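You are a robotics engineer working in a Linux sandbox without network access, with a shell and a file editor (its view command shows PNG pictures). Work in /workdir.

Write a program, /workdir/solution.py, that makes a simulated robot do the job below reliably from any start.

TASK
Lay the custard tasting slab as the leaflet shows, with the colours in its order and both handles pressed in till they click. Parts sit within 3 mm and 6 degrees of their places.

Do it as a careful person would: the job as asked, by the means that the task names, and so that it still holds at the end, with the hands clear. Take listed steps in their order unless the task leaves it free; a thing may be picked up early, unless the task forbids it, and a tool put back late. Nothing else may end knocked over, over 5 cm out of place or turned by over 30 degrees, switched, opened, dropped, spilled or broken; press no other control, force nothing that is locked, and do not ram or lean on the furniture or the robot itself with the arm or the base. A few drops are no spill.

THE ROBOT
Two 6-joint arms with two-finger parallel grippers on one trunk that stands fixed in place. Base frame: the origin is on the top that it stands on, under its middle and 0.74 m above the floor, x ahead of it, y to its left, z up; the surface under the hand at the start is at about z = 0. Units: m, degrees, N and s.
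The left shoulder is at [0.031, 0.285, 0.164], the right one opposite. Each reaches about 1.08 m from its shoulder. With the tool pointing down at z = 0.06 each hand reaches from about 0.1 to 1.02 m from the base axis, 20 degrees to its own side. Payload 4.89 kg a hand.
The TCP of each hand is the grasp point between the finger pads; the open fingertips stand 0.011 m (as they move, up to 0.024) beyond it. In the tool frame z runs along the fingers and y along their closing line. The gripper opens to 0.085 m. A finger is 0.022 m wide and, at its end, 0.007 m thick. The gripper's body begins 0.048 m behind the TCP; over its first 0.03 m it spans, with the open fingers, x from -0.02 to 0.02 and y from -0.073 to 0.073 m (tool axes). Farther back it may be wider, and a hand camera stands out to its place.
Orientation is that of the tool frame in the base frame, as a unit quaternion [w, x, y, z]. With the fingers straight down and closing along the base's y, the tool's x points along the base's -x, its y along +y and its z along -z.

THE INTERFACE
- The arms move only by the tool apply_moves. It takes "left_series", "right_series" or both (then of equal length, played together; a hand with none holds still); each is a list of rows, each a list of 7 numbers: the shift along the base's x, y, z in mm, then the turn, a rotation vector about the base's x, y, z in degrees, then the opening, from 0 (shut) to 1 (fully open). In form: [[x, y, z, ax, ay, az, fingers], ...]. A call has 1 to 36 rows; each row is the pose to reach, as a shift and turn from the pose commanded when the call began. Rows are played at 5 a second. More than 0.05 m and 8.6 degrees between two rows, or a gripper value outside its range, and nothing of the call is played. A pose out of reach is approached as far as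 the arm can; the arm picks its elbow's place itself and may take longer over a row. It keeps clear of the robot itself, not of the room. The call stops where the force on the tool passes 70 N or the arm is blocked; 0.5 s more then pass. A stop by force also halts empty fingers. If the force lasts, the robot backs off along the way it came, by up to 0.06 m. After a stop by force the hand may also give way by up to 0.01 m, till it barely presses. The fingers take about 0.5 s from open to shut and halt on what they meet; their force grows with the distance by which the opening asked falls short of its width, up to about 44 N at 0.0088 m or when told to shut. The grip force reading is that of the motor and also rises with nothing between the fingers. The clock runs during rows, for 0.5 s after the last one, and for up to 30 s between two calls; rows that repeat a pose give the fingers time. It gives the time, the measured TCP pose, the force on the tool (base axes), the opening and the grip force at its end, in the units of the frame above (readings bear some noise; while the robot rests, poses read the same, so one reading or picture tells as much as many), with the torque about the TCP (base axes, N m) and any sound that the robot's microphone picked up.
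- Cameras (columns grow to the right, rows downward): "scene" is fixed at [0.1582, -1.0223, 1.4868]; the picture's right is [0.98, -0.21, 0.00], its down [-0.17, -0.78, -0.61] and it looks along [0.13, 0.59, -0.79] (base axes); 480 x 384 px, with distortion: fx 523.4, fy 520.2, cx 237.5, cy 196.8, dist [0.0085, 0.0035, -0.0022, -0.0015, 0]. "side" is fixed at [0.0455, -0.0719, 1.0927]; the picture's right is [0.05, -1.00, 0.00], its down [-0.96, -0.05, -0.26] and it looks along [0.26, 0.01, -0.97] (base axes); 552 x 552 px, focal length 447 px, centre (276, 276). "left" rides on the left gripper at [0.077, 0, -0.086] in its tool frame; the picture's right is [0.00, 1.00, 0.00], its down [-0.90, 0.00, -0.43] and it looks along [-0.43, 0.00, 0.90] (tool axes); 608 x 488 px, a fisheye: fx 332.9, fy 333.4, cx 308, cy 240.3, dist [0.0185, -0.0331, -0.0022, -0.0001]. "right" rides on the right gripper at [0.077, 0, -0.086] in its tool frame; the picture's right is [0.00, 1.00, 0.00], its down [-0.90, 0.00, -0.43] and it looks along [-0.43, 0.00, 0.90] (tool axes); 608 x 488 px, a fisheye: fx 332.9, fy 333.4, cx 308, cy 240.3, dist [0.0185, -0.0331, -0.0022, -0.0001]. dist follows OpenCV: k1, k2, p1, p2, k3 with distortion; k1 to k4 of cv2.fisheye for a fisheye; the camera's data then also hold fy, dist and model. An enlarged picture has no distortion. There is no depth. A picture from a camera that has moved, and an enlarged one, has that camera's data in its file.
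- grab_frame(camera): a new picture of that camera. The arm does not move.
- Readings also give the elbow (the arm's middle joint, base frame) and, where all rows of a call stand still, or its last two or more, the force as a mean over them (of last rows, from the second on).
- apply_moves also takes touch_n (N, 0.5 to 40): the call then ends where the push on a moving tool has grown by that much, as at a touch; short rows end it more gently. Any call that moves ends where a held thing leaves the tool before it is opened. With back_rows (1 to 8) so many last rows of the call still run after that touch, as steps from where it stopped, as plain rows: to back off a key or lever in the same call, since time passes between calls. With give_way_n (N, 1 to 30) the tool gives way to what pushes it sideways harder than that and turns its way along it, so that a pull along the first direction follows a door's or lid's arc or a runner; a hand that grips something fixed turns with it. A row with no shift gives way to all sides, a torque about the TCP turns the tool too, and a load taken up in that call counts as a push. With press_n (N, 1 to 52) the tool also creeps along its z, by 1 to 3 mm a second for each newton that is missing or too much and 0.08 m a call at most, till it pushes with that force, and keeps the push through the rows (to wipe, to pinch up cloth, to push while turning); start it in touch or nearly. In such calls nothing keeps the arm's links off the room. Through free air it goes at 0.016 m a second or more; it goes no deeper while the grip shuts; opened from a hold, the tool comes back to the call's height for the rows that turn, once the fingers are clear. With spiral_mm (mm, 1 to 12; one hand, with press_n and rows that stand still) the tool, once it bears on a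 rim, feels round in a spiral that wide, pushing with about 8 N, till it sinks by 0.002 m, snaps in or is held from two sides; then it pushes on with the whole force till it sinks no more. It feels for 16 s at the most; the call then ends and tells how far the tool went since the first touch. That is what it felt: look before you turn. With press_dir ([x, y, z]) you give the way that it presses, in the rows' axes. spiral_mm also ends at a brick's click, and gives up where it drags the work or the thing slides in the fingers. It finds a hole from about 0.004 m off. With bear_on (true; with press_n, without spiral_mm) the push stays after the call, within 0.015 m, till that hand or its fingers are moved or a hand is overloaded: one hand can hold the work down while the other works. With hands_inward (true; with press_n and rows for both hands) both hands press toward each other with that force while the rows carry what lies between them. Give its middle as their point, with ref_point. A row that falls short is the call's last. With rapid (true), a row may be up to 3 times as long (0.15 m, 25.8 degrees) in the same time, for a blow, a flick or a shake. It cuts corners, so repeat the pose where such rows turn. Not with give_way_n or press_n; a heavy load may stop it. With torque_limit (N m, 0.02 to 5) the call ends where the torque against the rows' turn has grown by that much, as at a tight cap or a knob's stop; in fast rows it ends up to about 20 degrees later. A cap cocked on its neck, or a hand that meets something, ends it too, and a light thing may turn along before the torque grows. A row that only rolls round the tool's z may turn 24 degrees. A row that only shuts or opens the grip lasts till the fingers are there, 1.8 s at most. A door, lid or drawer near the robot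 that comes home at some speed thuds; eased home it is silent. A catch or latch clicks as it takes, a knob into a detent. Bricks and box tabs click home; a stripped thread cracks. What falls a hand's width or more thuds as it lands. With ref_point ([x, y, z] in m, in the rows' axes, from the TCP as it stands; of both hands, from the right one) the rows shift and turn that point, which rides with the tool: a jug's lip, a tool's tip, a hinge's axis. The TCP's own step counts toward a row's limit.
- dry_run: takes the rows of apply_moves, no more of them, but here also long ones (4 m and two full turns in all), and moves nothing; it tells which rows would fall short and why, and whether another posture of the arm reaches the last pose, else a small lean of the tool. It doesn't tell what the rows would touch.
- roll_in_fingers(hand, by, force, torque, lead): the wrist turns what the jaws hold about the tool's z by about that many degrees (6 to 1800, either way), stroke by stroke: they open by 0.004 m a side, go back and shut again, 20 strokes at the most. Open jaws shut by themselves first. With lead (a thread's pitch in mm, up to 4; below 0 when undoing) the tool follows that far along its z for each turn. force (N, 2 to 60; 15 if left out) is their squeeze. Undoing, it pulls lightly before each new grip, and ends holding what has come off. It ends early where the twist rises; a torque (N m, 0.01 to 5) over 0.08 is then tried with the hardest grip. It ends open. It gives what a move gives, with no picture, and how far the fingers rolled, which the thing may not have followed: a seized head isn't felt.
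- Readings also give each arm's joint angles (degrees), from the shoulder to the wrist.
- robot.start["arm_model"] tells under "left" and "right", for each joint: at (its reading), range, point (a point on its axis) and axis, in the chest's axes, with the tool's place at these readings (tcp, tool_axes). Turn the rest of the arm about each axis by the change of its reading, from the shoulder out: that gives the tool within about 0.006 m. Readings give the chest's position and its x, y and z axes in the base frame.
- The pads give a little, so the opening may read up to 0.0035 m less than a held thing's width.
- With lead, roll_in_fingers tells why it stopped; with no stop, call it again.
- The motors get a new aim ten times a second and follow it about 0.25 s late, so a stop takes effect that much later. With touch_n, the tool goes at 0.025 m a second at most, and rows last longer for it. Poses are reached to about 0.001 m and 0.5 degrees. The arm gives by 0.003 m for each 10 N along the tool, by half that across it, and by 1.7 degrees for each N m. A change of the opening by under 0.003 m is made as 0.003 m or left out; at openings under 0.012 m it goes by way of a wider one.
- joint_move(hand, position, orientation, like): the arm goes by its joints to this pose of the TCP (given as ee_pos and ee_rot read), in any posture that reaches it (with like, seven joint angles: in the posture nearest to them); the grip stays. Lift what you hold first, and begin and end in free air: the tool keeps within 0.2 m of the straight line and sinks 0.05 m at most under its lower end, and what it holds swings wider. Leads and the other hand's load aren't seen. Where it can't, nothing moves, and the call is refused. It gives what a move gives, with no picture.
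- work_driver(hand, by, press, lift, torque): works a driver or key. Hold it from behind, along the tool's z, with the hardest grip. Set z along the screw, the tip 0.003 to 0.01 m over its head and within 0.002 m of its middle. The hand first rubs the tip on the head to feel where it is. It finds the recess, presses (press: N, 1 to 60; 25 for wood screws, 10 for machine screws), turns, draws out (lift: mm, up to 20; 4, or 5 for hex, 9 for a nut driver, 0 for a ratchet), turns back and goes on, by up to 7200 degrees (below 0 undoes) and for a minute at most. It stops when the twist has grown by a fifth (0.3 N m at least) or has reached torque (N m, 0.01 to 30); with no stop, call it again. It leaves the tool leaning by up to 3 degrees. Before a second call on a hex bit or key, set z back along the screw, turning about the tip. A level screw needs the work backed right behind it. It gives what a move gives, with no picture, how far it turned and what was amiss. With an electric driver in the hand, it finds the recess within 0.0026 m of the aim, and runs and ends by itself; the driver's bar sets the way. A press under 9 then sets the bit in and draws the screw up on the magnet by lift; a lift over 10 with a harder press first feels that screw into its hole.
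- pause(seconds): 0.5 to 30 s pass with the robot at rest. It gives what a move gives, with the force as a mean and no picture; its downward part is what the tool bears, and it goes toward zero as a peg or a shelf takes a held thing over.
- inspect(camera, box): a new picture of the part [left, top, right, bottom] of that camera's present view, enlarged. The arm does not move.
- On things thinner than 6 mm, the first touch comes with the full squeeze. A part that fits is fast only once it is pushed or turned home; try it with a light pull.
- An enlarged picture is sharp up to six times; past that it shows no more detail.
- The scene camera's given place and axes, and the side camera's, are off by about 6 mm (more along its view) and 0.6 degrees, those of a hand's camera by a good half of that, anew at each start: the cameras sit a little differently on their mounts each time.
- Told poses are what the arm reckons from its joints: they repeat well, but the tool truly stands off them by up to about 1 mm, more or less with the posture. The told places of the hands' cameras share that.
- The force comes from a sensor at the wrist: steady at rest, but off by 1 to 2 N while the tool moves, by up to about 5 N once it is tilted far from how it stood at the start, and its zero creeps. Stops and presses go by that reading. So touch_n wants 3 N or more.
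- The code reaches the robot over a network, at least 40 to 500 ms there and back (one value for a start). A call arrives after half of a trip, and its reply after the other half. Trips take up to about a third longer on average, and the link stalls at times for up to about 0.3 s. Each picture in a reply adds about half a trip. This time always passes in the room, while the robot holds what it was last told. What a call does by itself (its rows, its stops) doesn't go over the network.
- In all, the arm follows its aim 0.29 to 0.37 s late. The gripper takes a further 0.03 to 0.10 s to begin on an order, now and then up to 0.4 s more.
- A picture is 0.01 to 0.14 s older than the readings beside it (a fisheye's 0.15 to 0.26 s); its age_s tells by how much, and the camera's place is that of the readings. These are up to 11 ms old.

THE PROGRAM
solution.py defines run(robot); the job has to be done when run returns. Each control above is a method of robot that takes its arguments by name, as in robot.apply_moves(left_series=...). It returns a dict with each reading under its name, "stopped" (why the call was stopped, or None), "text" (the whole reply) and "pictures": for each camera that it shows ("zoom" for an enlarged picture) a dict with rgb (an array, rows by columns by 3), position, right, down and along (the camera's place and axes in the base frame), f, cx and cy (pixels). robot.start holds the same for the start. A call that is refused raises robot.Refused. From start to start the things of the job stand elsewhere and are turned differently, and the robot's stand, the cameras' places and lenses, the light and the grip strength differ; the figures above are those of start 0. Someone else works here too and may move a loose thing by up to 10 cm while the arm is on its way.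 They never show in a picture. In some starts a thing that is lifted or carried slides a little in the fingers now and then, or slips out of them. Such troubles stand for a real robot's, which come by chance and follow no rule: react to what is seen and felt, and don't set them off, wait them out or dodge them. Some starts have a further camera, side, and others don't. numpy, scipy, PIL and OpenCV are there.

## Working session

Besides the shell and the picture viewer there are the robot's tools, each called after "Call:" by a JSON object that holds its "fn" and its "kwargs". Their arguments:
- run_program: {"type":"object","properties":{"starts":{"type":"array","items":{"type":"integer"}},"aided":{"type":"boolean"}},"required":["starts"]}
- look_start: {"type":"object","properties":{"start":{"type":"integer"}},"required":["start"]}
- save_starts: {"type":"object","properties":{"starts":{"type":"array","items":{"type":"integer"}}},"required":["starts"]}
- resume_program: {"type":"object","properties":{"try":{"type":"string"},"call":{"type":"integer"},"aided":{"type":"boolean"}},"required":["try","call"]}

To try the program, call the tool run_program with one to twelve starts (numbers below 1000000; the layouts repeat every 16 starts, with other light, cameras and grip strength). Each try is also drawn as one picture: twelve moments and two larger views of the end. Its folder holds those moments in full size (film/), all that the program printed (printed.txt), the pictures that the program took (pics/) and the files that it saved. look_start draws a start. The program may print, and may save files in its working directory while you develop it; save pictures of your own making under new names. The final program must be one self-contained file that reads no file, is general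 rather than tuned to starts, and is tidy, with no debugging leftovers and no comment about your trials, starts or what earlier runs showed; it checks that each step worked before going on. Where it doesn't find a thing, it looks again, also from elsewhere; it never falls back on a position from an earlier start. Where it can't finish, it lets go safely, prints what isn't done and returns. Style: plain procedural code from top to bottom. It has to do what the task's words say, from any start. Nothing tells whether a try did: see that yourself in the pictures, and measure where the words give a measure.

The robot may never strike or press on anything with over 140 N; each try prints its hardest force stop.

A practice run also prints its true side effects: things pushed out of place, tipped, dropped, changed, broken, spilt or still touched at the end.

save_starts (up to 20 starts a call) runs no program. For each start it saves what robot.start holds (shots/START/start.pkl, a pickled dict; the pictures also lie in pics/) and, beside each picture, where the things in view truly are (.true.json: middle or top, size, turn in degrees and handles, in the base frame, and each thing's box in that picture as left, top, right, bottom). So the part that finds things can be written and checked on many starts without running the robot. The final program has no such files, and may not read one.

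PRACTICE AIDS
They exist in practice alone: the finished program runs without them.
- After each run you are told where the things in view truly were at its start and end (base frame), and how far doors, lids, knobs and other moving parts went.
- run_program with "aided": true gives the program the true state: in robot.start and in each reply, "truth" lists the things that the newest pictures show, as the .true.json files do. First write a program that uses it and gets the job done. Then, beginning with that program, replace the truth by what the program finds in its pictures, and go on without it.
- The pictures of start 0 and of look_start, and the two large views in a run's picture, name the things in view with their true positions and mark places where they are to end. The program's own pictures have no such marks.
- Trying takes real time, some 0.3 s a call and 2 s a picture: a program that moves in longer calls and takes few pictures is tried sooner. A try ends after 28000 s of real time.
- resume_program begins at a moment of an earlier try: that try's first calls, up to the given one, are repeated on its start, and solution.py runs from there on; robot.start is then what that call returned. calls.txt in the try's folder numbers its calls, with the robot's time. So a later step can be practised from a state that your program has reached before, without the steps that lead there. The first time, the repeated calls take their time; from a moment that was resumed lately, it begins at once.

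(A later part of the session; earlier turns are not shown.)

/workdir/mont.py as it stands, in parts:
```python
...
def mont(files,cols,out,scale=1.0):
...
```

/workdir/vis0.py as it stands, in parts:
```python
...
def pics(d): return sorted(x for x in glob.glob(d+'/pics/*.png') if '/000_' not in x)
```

View /workdir/v/a.png

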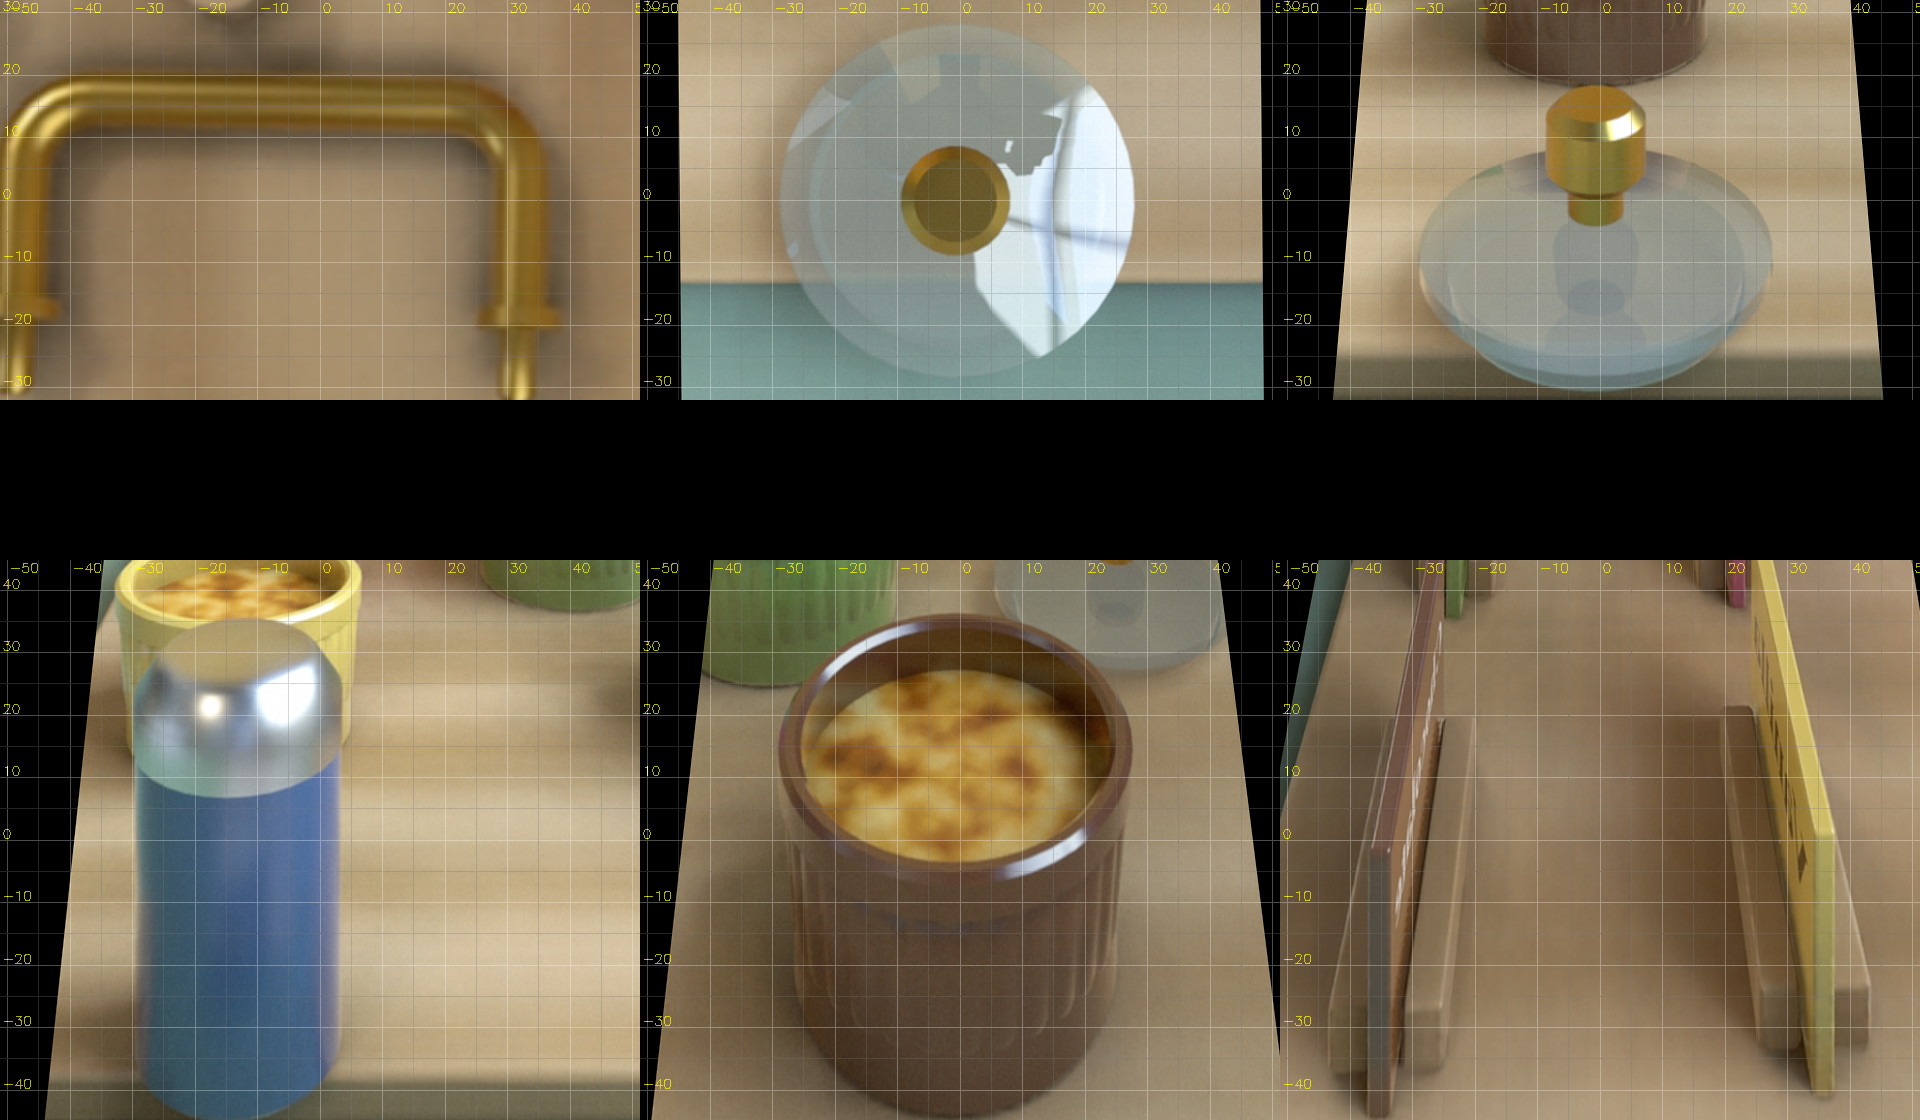

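View /workdir/v/b.png

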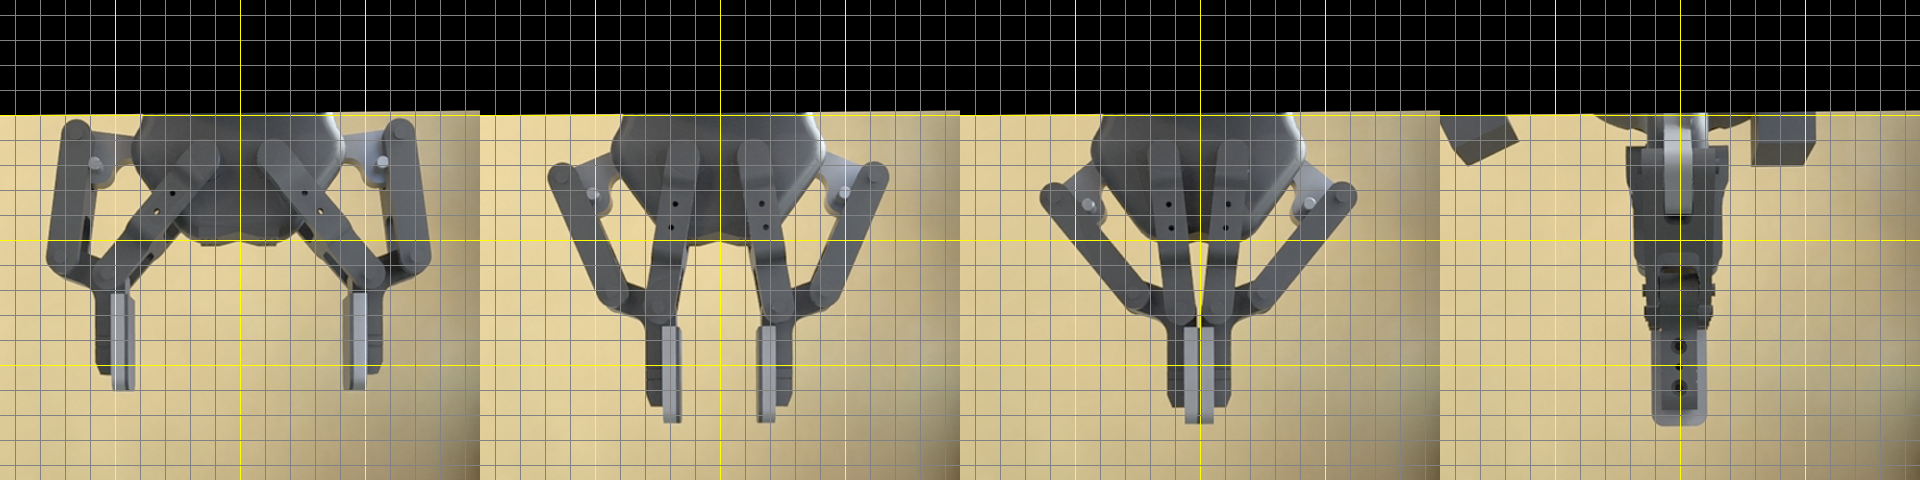

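```bash
cd /workdir && ls && cat base.py && cat vis0.py && cat mont.py
```

```text
base.py
cal0.py
cal1.py
cal16.npy
cal16_0.0.npy
cal16_0.5.npy
cal2.py
ex1.py
ex2.py
ex3.py
ex4.py
ex5.py
meas.py
meas2.py
mont.py
pics
runs
shots
solution.py
start0
v
vis0.py
import numpy as np, cv2, time, pickle
from scipy.spatial.transform import Rotation as Rot

S = {}
def quat(q): return Rot.from_quat([q[1],q[2],q[3],q[0]])
DOWN = Rot.from_matrix(np.diag([-1.,1,-1]))
def down(yaw=0,pitch=0,roll=0):
    return Rot.from_euler('z',yaw,degrees=True)*Rot.from_euler('y',-pitch,degrees=True)*Rot.from_euler('x',roll,degrees=True)*DOWN
def init(robot):
    S['robot']=robot; S['r']=robot.start; S['g']={h:min(1,robot.start[h+'_grip_width']/0.085) for h in('left','right')}
def pose(h): return np.array(S['r'][h+'_ee_pos']),quat(S['r'][h+'_ee_rot'])
def go(h,p=None,R=None,g=None,step=0.04,rstep=8,hold=1,**kw):
    p0,R0=pose(h)
    p=p0 if p is None else np.array(p,float); R=R0 if R is None else R; g=S['g'][h] if g is None else g
    rv=(R*R0.inv()).as_rotvec(degrees=True); d=p-p0
    n=int(max(1,np.ceil(np.linalg.norm(d)/step),np.ceil(np.linalg.norm(rv)/rstep)))
    rows=[[*(d*1000*k/n),*(rv*k/n),g] for k in range(1,n+1)]
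    rows+= [rows[-1]]*hold
    r=S['robot'].apply_moves(**{h+'_series':[[float(x) for x in w] for w in rows]},**kw)
    S['r']=r; S['g'][h]=g
    if r['stopped']: print('stopped',r['stopped'])
    for l in r['text'].split('\n'):
        if ':' not in l or 'reach' in l or 'sound' in l or 'heard' in l: print(l)
    return r
CAM=np.array([0.077,0,-0.086]); ALONG=np.array([-0.4308,0,0.9024])
def lookpose(T,d,yaw=0,tilt=0,roll=0):
    R=down(yaw,tilt-25.5,roll)
    return np.array(T)-R.apply(ALONG)*d-R.apply(CAM),R
def look(h,T,d,yaw=0,tilt=0,roll=0,half=52,centre=(308,240)):
    p,R=lookpose(T,d,yaw,tilt,roll)
    go(h,p,R,hold=2)
    return zoom(h,centre,half)
def zoom(h,c,half):
    return S['robot'].inspect(camera=h,box=[int(c[0]-half),int(c[1]-half),int(c[0]+half),int(c[1]+half)])['pictures']['zoom']
def grab(h): return S['robot'].grab_frame(camera=h)['pictures'][h]
def camat(h,c,yaw=0,pitch=0,roll=0):
    R=down(yaw,pitch,roll); go(h,np.array(c)-R.apply(CAM),R,hold=2)
import numpy as np, cv2, json, glob
from scipy.spatial.transform import Rotation as Rot
def load(f):
    j=json.load(open(f[:-4]+'.json')); j['rgb']=cv2.imread(f)[:,:,::-1].copy(); return j
def mkview(p,cal=np.zeros(6)):
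    R=np.array([p['right'],p['down'],p['along']],float).T
    U,_,V=np.linalg.svd(R); R=U@V
    return dict(rgb=p['rgb'],R0=R,c0=np.array(p['position'],float),R=R@Rot.from_rotvec(cal[3:]).as_matrix(),c=np.array(p['position'])+R@cal[:3],
      f=np.array([p['f'],p.get('fy',p['f'])]),pp=np.array([p['cx'],p['cy']]),dist=p.get('dist') if p.get('model')=='fisheye' else None)
def project(v,X):
    q=(X-v['c'])@v['R']
    if v['dist'] is None: return q[...,:2]/np.maximum(q[...,2:],1e-3)*v['f']+v['pp']-v.get('h',0.5)
    r=np.hypot(q[...,0],q[...,1])+1e-12; t=np.arctan2(r,q[...,2]); t2=t*t; k=v['dist']
    return q[...,:2]*(t*(1+t2*(k[0]+t2*(k[1]+t2*(k[2]+t2*k[3]))))/r)[...,None]*v['f']+v['pp']-v.get('h',0.5)
def ortho(v,o,ex,ey,w,h,res):
    u,w_=np.meshgrid((np.arange(w)-(w-1)/2)*res,(np.arange(h)-(h-1)/2)*res)
    X=np.array(o)+u[...,None]*np.array(ex)+w_[...,None]*np.array(ey)
    m=project(v,X).astype(np.float32)
    return cv2.remap(v['rgb'],m[...,0],m[...,1],cv2.INTER_CUBIC)
def pics(d): return sorted(x for x in glob.glob(d+'/pics/*.png') if '/000_' not in x)
import sys,cv2,numpy as np
def mont(files,cols,out,scale=1.0):
    ims=[cv2.imread(f) if isinstance(f,str) else f for f in files]
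    ims=[cv2.resize(i,None,fx=scale,fy=scale,interpolation=cv2.INTER_CUBIC if scale>1 else cv2.INTER_AREA) for i in ims]
    h=max(i.shape[0] for i in ims); w=max(i.shape[1] for i in ims)
    rows=(len(ims)+cols-1)//cols
    M=np.zeros((rows*h,cols*w,3),np.uint8)
    for k,i in enumerate(ims):
        r,c=divmod(k,cols); M[r*h:r*h+i.shape[0],c*w:c*w+i.shape[1]]=i
    cv2.imwrite(out,M)
if __name__=='__main__':
    mont(sys.argv[4:],int(sys.argv[2]),sys.argv[1],float(sys.argv[3]))
```

```bash
cd /workdir && cat cal2.py && cat cal0.py && ls runs && ls runs/005_start1 runs/005_start1/pics && cat shots/0/pics/*scene*.true.json | head -c 3000
```

```text
from cal0 import *
g=np.array([-4,70,28,-64,48.5,7,58,58,115,6.5,58,18.25,162,-40,40,5])*1e-3
P,N=outline(g)
def calib(idx,x):
    V=[mkview(load(F[i])) for i in idx]
    for v in V: v['g']=gaussian_filter(((v['rgb']/255.)**2.2).mean(2),0.8)
    for K in (.004,.003,.002,.001,.001):
        obs=[]
        for v in V:
            recal(v,x[:6]); X=place(P,x[6:10]); Nw=N@Rz(x[8]).T
            u=project(v,X); t=project(v,X+1e-4*np.cross([0,0,1],Nw))-u; n=np.c_[t[:,1],-t[:,0]]; n/=np.linalg.norm(n,axis=1)[:,None]
            d=project(v,X+1e-4*Nw)-u; n*=np.sign((d*n).sum(1))[:,None]; sc=np.abs((d*n).sum(1))/1e-4
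            k=max(3,K*np.median(sc)); s=np.linspace(-k,k,41)
            q=u[:,None]+s[None,:,None]*n[:,None]; I=map_coordinates(v['g'],[q[...,1],q[...,0]],order=1,cval=np.nan)
            G=np.gradient(I,axis=1)/(s[1]-s[0]); ok=np.isfinite(G).all(1); G[~ok]=0; j=G.argmax(1); r=np.arange(len(j))
            ok&=(j>0)&(j<40)&(G[r,j]>.03); j=j.clip(1,39)
            W=np.clip(G-0.6*G[r,j][:,None],0,None)*(abs(np.arange(41)-j[:,None])<15); so=(W*s).sum(1)/(W.sum(1)+1e-9)
            obs.append((ok,u+so[:,None]*n,n,sc))
        def res(x,split=False):
            X=place(P,x[6:10]); o=[]
            for v,(ok,u,n,sc) in zip(V,obs):
                recal(v,x[:6]); o.append(((((project(v,X)-u)*n).sum(1)+x[10])/sc*1000)[ok])
            return o if split else np.concatenate(o)
        x=least_squares(res,x,loss='cauchy',f_scale=K*300,x_scale=1e-3).x
    print(idx,(x[:3]*1e3).round(2),np.degrees(x[3:6]).round(2),(x[[6,7,9]]*1e3).round(2),np.degrees(x[8]).round(2),x[10].round(2),[round(float(np.median(abs(r))),2) for r in res(x,True)])
    return x
x0=np.load('cal16_0.5.npy')
if __name__=='__main__':
  for idx in ([0,2,4,6,8],[0,2,4,6],[2,4,6],[0,2,4],[0,2,4,6,8,10,11,12,13,14,15]): L=calib(idx,np.r_[x0[:6],x0[12:16],0])
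  for idx in ([22,24,26],[20,22,24],[20,22,24,26],[20,22,24,26,28]): R=calib(idx,np.r_[x0[6:12],x0[12:16],0])
  np.save('cal16.npy',np.array([L,R]))
from vis0 import *
from scipy.optimize import least_squares
from scipy.ndimage import map_coordinates, gaussian_filter
F=pics('runs/007_start16')
def Rz(a): return np.array([[np.cos(a),-np.sin(a),0],[np.sin(a),np.cos(a),0],[0,0,1]])
# slab frame: x along length (to the right seen from the slots), y to the back
def outline(g):
    pots_y,pitch,pr,sy,sl,sw,sp_y,sp1,sp2,spr,sh_y,shr,hx,hy0,hy1,hr=g
    P=[];N=[]
    def circ(x,y,r,n):
        a=np.arange(n)*2*np.pi/n; d=np.c_[np.cos(a),np.sin(a),0*a]; P.append([x,y,0]+r*d); N.append(d)
    def rect(x,y,l,w,sg=1,n=8,m=1):
        for s in(-1,1):
            for t in np.linspace(-.8,.8,n): P.append([[x+t*l/2,y+s*w/2,0]]); N.append([[0,s*sg,0]])
            for t in (np.linspace(-.8,.8,m) if m>1 else [0]): P.append([[x+s*l/2,y+t*w/2,0]]); N.append([[s*sg,0,0]])
    for k in(-1.5,-.5,.5,1.5): circ(k*pitch,pots_y,pr,24); rect(k*pitch,sy,sl,sw)
    for x in(-sp2,-sp1,sp1,sp2): circ(x,sp_y,spr,12)
    circ(0,sh_y,shr,20)
    for x in(-hx,hx):
        for y in(hy0,hy1): circ(x,y,hr,12)
    rect(0,0,.356,.170,-1,12,6)
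    return np.vstack(P),np.vstack(N)
g=np.array([-.0047,.0685,.0265,-.0635,.046,.006,.056,.057,.114,.006,.056,.017,.1587,-.039,.039,.004])
def recal(v,cal): v['R']=v['R0']@Rot.from_rotvec(cal[3:]).as_matrix(); v['c']=v['c0']+v['R0']@cal[:3]
def place(P,s): return P@Rz(s[2]).T+[s[0],s[1],s[3]]
if __name__=='__main__':
  for H in (0.5,0.0):
    V=[(0,mkview(load(F[i]))) for i in list(range(0,16))]+[(1,mkview(load(F[i]))) for i in range(20,30)]
    for _,v in V: v['g']=gaussian_filter(v['rgb'].astype(float).mean(2),0.8); v['h']=H
    x=np.r_[np.zeros(12),0.334,0.055,np.radians(-91),0.022,g]
    for it,K in enumerate((.006,.004,.003,.002,.001,.001)):
        P,N=outline(x[16:]); obs=[]
        for h,v in V:
            recal(v,x[6*h:6*h+6]); X=place(P,x[12:16]); Nw=N@Rz(x[14]).T
            u=project(v,X); t=project(v,X+1e-4*np.cross([0,0,1],Nw))-u; n=np.c_[t[:,1],-t[:,0]]; n/=np.linalg.norm(n,axis=1)[:,None]
            d=project(v,X+1e-4*Nw)-u; n*=np.sign((d*n).sum(1))[:,None]; sc=np.abs((d*n).sum(1))/1e-4
            k=max(2,K*np.median(sc)); s=np.linspace(-k,k,41)
            q=u[:,None]+s[None,:,None]*n[:,None]; I=map_coordinates(v['g'],[q[...,1],q[...,0]],order=1,cval=np.nan)
            G=np.gradient(I,axis=1)/(s[1]-s[0]); ok=np.isfinite(G).all(1); G[~ok]=0; j=G.argmax(1); r=np.arange(len(j))
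            ok&=(j>0)&(j<40)&(G[r,j]>8)&(I[:,-1]>130); j=j.clip(1,39)
            W=np.clip(G-0.6*G[r,j][:,None],0,None)*(abs(np.arange(41)-j[:,None])<15); so=(W*s).sum(1)/(W.sum(1)+1e-9)
            if v['dist'] is not None: ok&=u[:,1]<280
            obs.append((ok,u+so[:,None]*n,n,sc))
        def res(x,split=False):
            P,_=outline(x[16:]); X=place(P,x[12:16]); o=[]
            for (h,v),(ok,u,n,sc) in zip(V,obs):
                recal(v,x[6*h:6*h+6]); o.append((((project(v,X)-u)*n).sum(1)/sc*1000)[ok])
            return o if split else np.concatenate(o+[(x[15:16]-.022)*1e4])
        x=least_squares(res,x,loss='cauchy',f_scale=K*300,x_scale=1e-3).x
    print(H,np.round(x[:3]*1e3,2),np.degrees(x[3:6]).round(2),np.round(x[6:9]*1e3,2),np.degrees(x[9:12]).round(2),x[12:16].round(4),np.degrees(x[14]))
    print((x[16:]*1e3).round(2)); print([(len(r),round(float(np.median(abs(r))),2)) for r in res(x,True)])
    np.save(f'cal16_{H}.npy',x)
002_start0
003_start0
004_start0
005_start1
005_start2
005_start3
005_start4
005_start5
005_start6
005_start7
005_start8
006_start10
006_start11
006_start12
006_start13
006_start14
006_start15
006_start16
006_start9
007_start16
runs/005_start1:
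calls.txt
film
film.png
pics
printed.txt
solution.py

runs/005_start1/pics:
000_left.json
000_left.png
000_right.json
000_right.png
000_scene.json
000_scene.png
000_side.json
000_side.png
002_right.json
002_right.png
003_zoom.json
003_zoom.png
006_right.json
006_right.png
007_zoom.json
007_zoom.png
011_left.json
011_left.png
013_left.json
013_left.png
014_zoom.json
014_zoom.png
017_left.json
017_left.png
019_left.json
019_left.png
020_zoom.json
020_zoom.png
{"time_s": 0.0, "things": [{"name": "marble slab", "centre": [0.334, 0.055, 0.011], "size": [0.356, 0.17, 0.022], "yaw": -91.0, "tilt": 0, "foot_top_z": [0.0, 0.022], "box": [186, 162, 247, 222]}, {"name": "yellow custard pot", "centre": [0.253, 0.384, 0.027], "size": [0.056, 0.055, 0.036], "yaw": -90.0, "tilt": 0, "foot_top_z": [0.009, 0.045], "box": [172, 130, 187, 147]}, {"name": "yellow flavour tag", "centre": [0.289, -0.184, 0.027], "size": [0.044, 0.003, 0.036], "yaw": -92.0, "tilt": 0, "foot_top_z": [0.009, 0.045], "box": [215, 257, 219, 271]}, {"name": "brown custard pot", "centre": [0.38, 0.389, 0.027], "size": [0.056, 0.055, 0.036], "yaw": -30.0, "tilt": 0, "foot_top_z": [0.009, 0.045], "box": [204, 124, 219, 141]}, {"name": "brown flavour tag", "centre": [0.229, -0.181, 0.027], "size": [0.044, 0.003, 0.036], "yaw": -92.0, "tilt": 0, "foot_top_z": [0.009, 0.045]}, {"name": "pink custard pot", "centre": [0.253, 0.472, 0.027], "size": [0.056, 0.055, 0.036], "yaw": -90.0, "tilt": 0, "foot_top_z": [0.009, 0.045], "box": [169, 115, 184, 130]}, {"name": "pink flavour tag", "centre": [0.286, -0.249, 0.027], "size": [0.044, 0.003, 0.036], "yaw": -92.0, "tilt": 0, "foot_top_z": [0.009, 0.045], "box": [218, 271, 222, 289]}, {"name": "green custard pot", "centre": [0.34, 0.472, 0.027], "size": [0.056, 0.055, 0.036], "yaw":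 -90.0, "tilt": 0, "foot_top_z": [0.009, 0.045], "box": [191, 111, 205, 127]}, {"name": "green flavour tag", "centre": [0.226, -0.246, 0.027], "size": [0.044, 0.003, 0.036], "yaw": -92.0, "tilt": 0, "foot_top_z": [0.009, 0.045]}, {"name": "glass lid", "centre": [0.416, 0.472, 0.024], "size": [0.056, 0.055, 0.03], "yaw": -90.0, "tilt": 0, "foot_top_z": [0.009, 0.039], "box": [210, 114, 224, 124]}, {"name": "glass lid", "centre": [0.52, 0.464, 0.024], "size": [0.056, 0.055, 0.03], "yaw": 21.0, "tilt": 0, "foot_top_z": [0.009, 0.039], "box": [237, 111, 251, 122]}, {"name": "glass lid", "centre": [0.381, 0.296, 0.024], "size": [0.056, 0.055, 0.03], "yaw": 97.0, "tilt": 0, "foot_top_z": [0.009, 0.039], "box": [209, 147, 224, 157]}, {"name": "glass lid", "centre": [0.526, 0.368, 0.024], "size": [0.056, 0.055, 0.03], "yaw": -172.0, "tilt": 0, "foot_top_z": [0.009, 0.039], "box": [243, 128, 257, 138]}, {"name": "tasting spoon", "centre": [0.447, -0.201, 0.024], "size": [0.021, 0.009, 0.109], "yaw": -92.0, "tilt": 90, "foot_top_z": [0.019, 0.028], "box": [250, 258, 282, 262]}, {"name": "tasting spoon", "centre": [0.445, -0.254, 0.024], "size": [0.021, 0.009, 0.109], "yaw": -92.0, "tilt": 90, "foot_top_z": [0.019, 0.028], "box": [252, 268, 287, 277]}, {"name": "tasting spoon", "centre": [0.443, -0.307, 0.024], "size": [0.021, 0.009, 0.109], "yaw": -92.0, "tilt": 90, "foot_top_z": [0.019, 0.028], "box": [256, 283, 291, 292]}]}
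```

```bash
cd /workdir && python -c "
from vis0 import *
from mont import mont
F=pics('runs/003_start0'); print(F)
F=pics('runs/005_start1')
mont([F[i] for i in (0,1,2,3,4,5,6,8,9)],3,'v/a.png',0.8)
"
```

```text
['runs/003_start0/pics/003_zoom.png', 'runs/003_start0/pics/005_zoom.png', 'runs/003_start0/pics/006_zoom.png', 'runs/003_start0/pics/008_zoom.png', 'runs/003_start0/pics/011_zoom.png', 'runs/003_start0/pics/012_zoom.png', 'runs/003_start0/pics/013_zoom.png', 'runs/003_start0/pics/017_zoom.png', 'runs/003_start0/pics/019_zoom.png', 'runs/003_start0/pics/022_zoom.png', 'runs/003_start0/pics/024_zoom.png', 'runs/003_start0/pics/027_zoom.png', 'runs/003_start0/pics/032_zoom.png', 'runs/003_start0/pics/035_zoom.png', 'runs/003_start0/pics/039_zoom.png', 'runs/003_start0/pics/041_zoom.png', 'runs/003_start0/pics/044_zoom.png', 'runs/003_start0/pics/046_zoom.png', 'runs/003_start0/pics/049_zoom.png']
```

View /workdir/v/a.png

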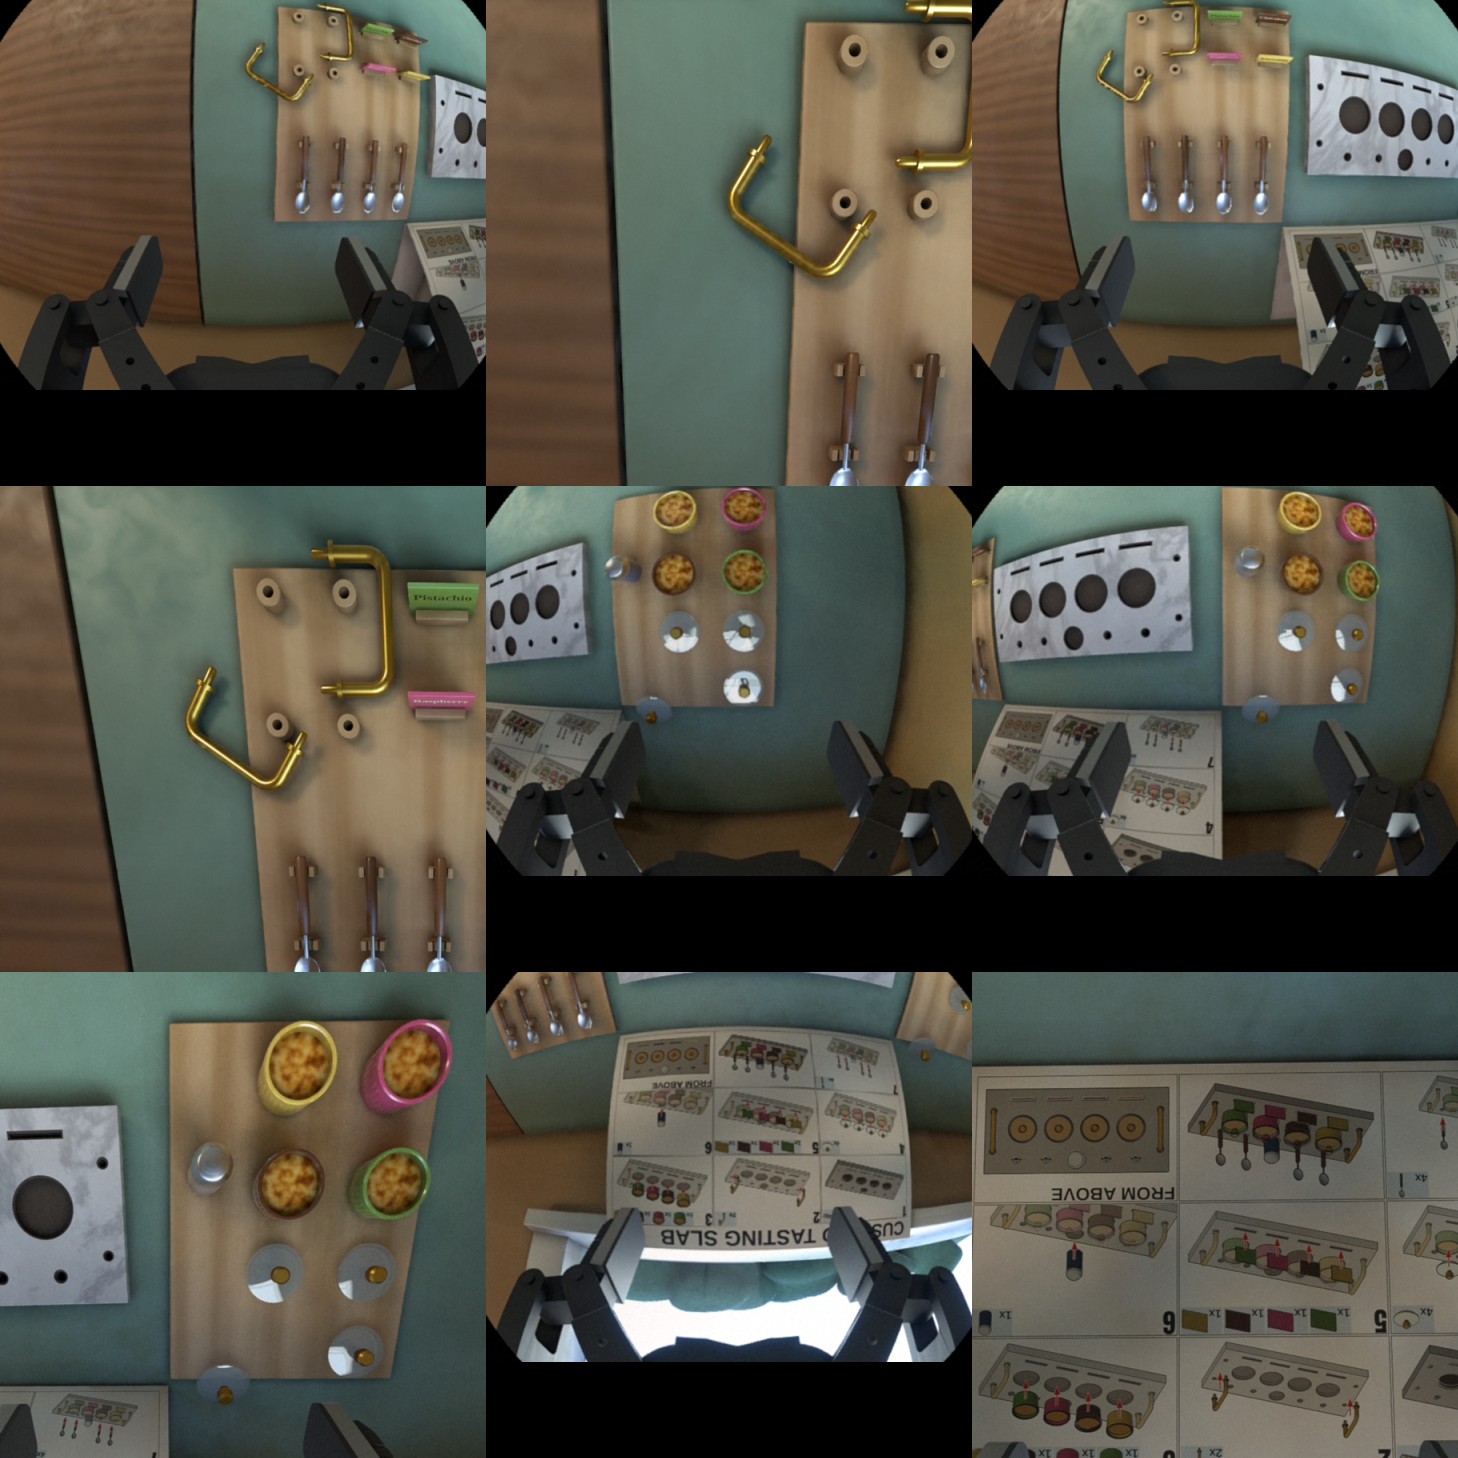

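View /workdir/start0/pics/000_side.png

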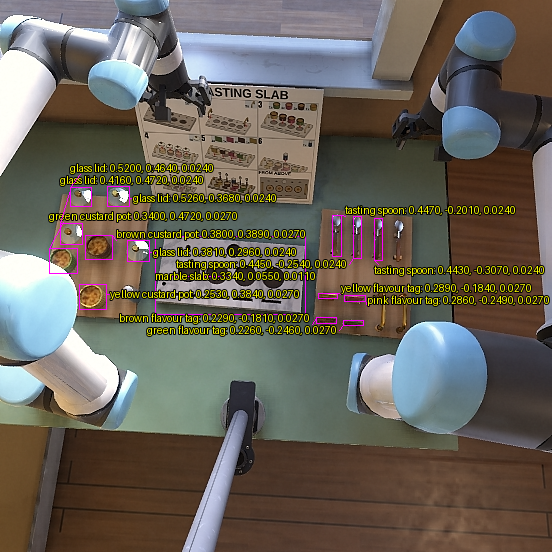

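```bash
cd /workdir && python -c "
from vis0 import *
from mont import mont
D=['runs/005_start%d'%i for i in range(1,9)]+['runs/006_start%d'%i for i in range(9,17)]
mont([cv2.imread(pics(d)[2])[0:340,110:490] for d in D],4,'v/a.png',1.0)
mont([cv2.imread(pics(d)[5])[0:340,140:520] for d in D],4,'v/b.png',1.0)
"
```

```text
(no output)
```

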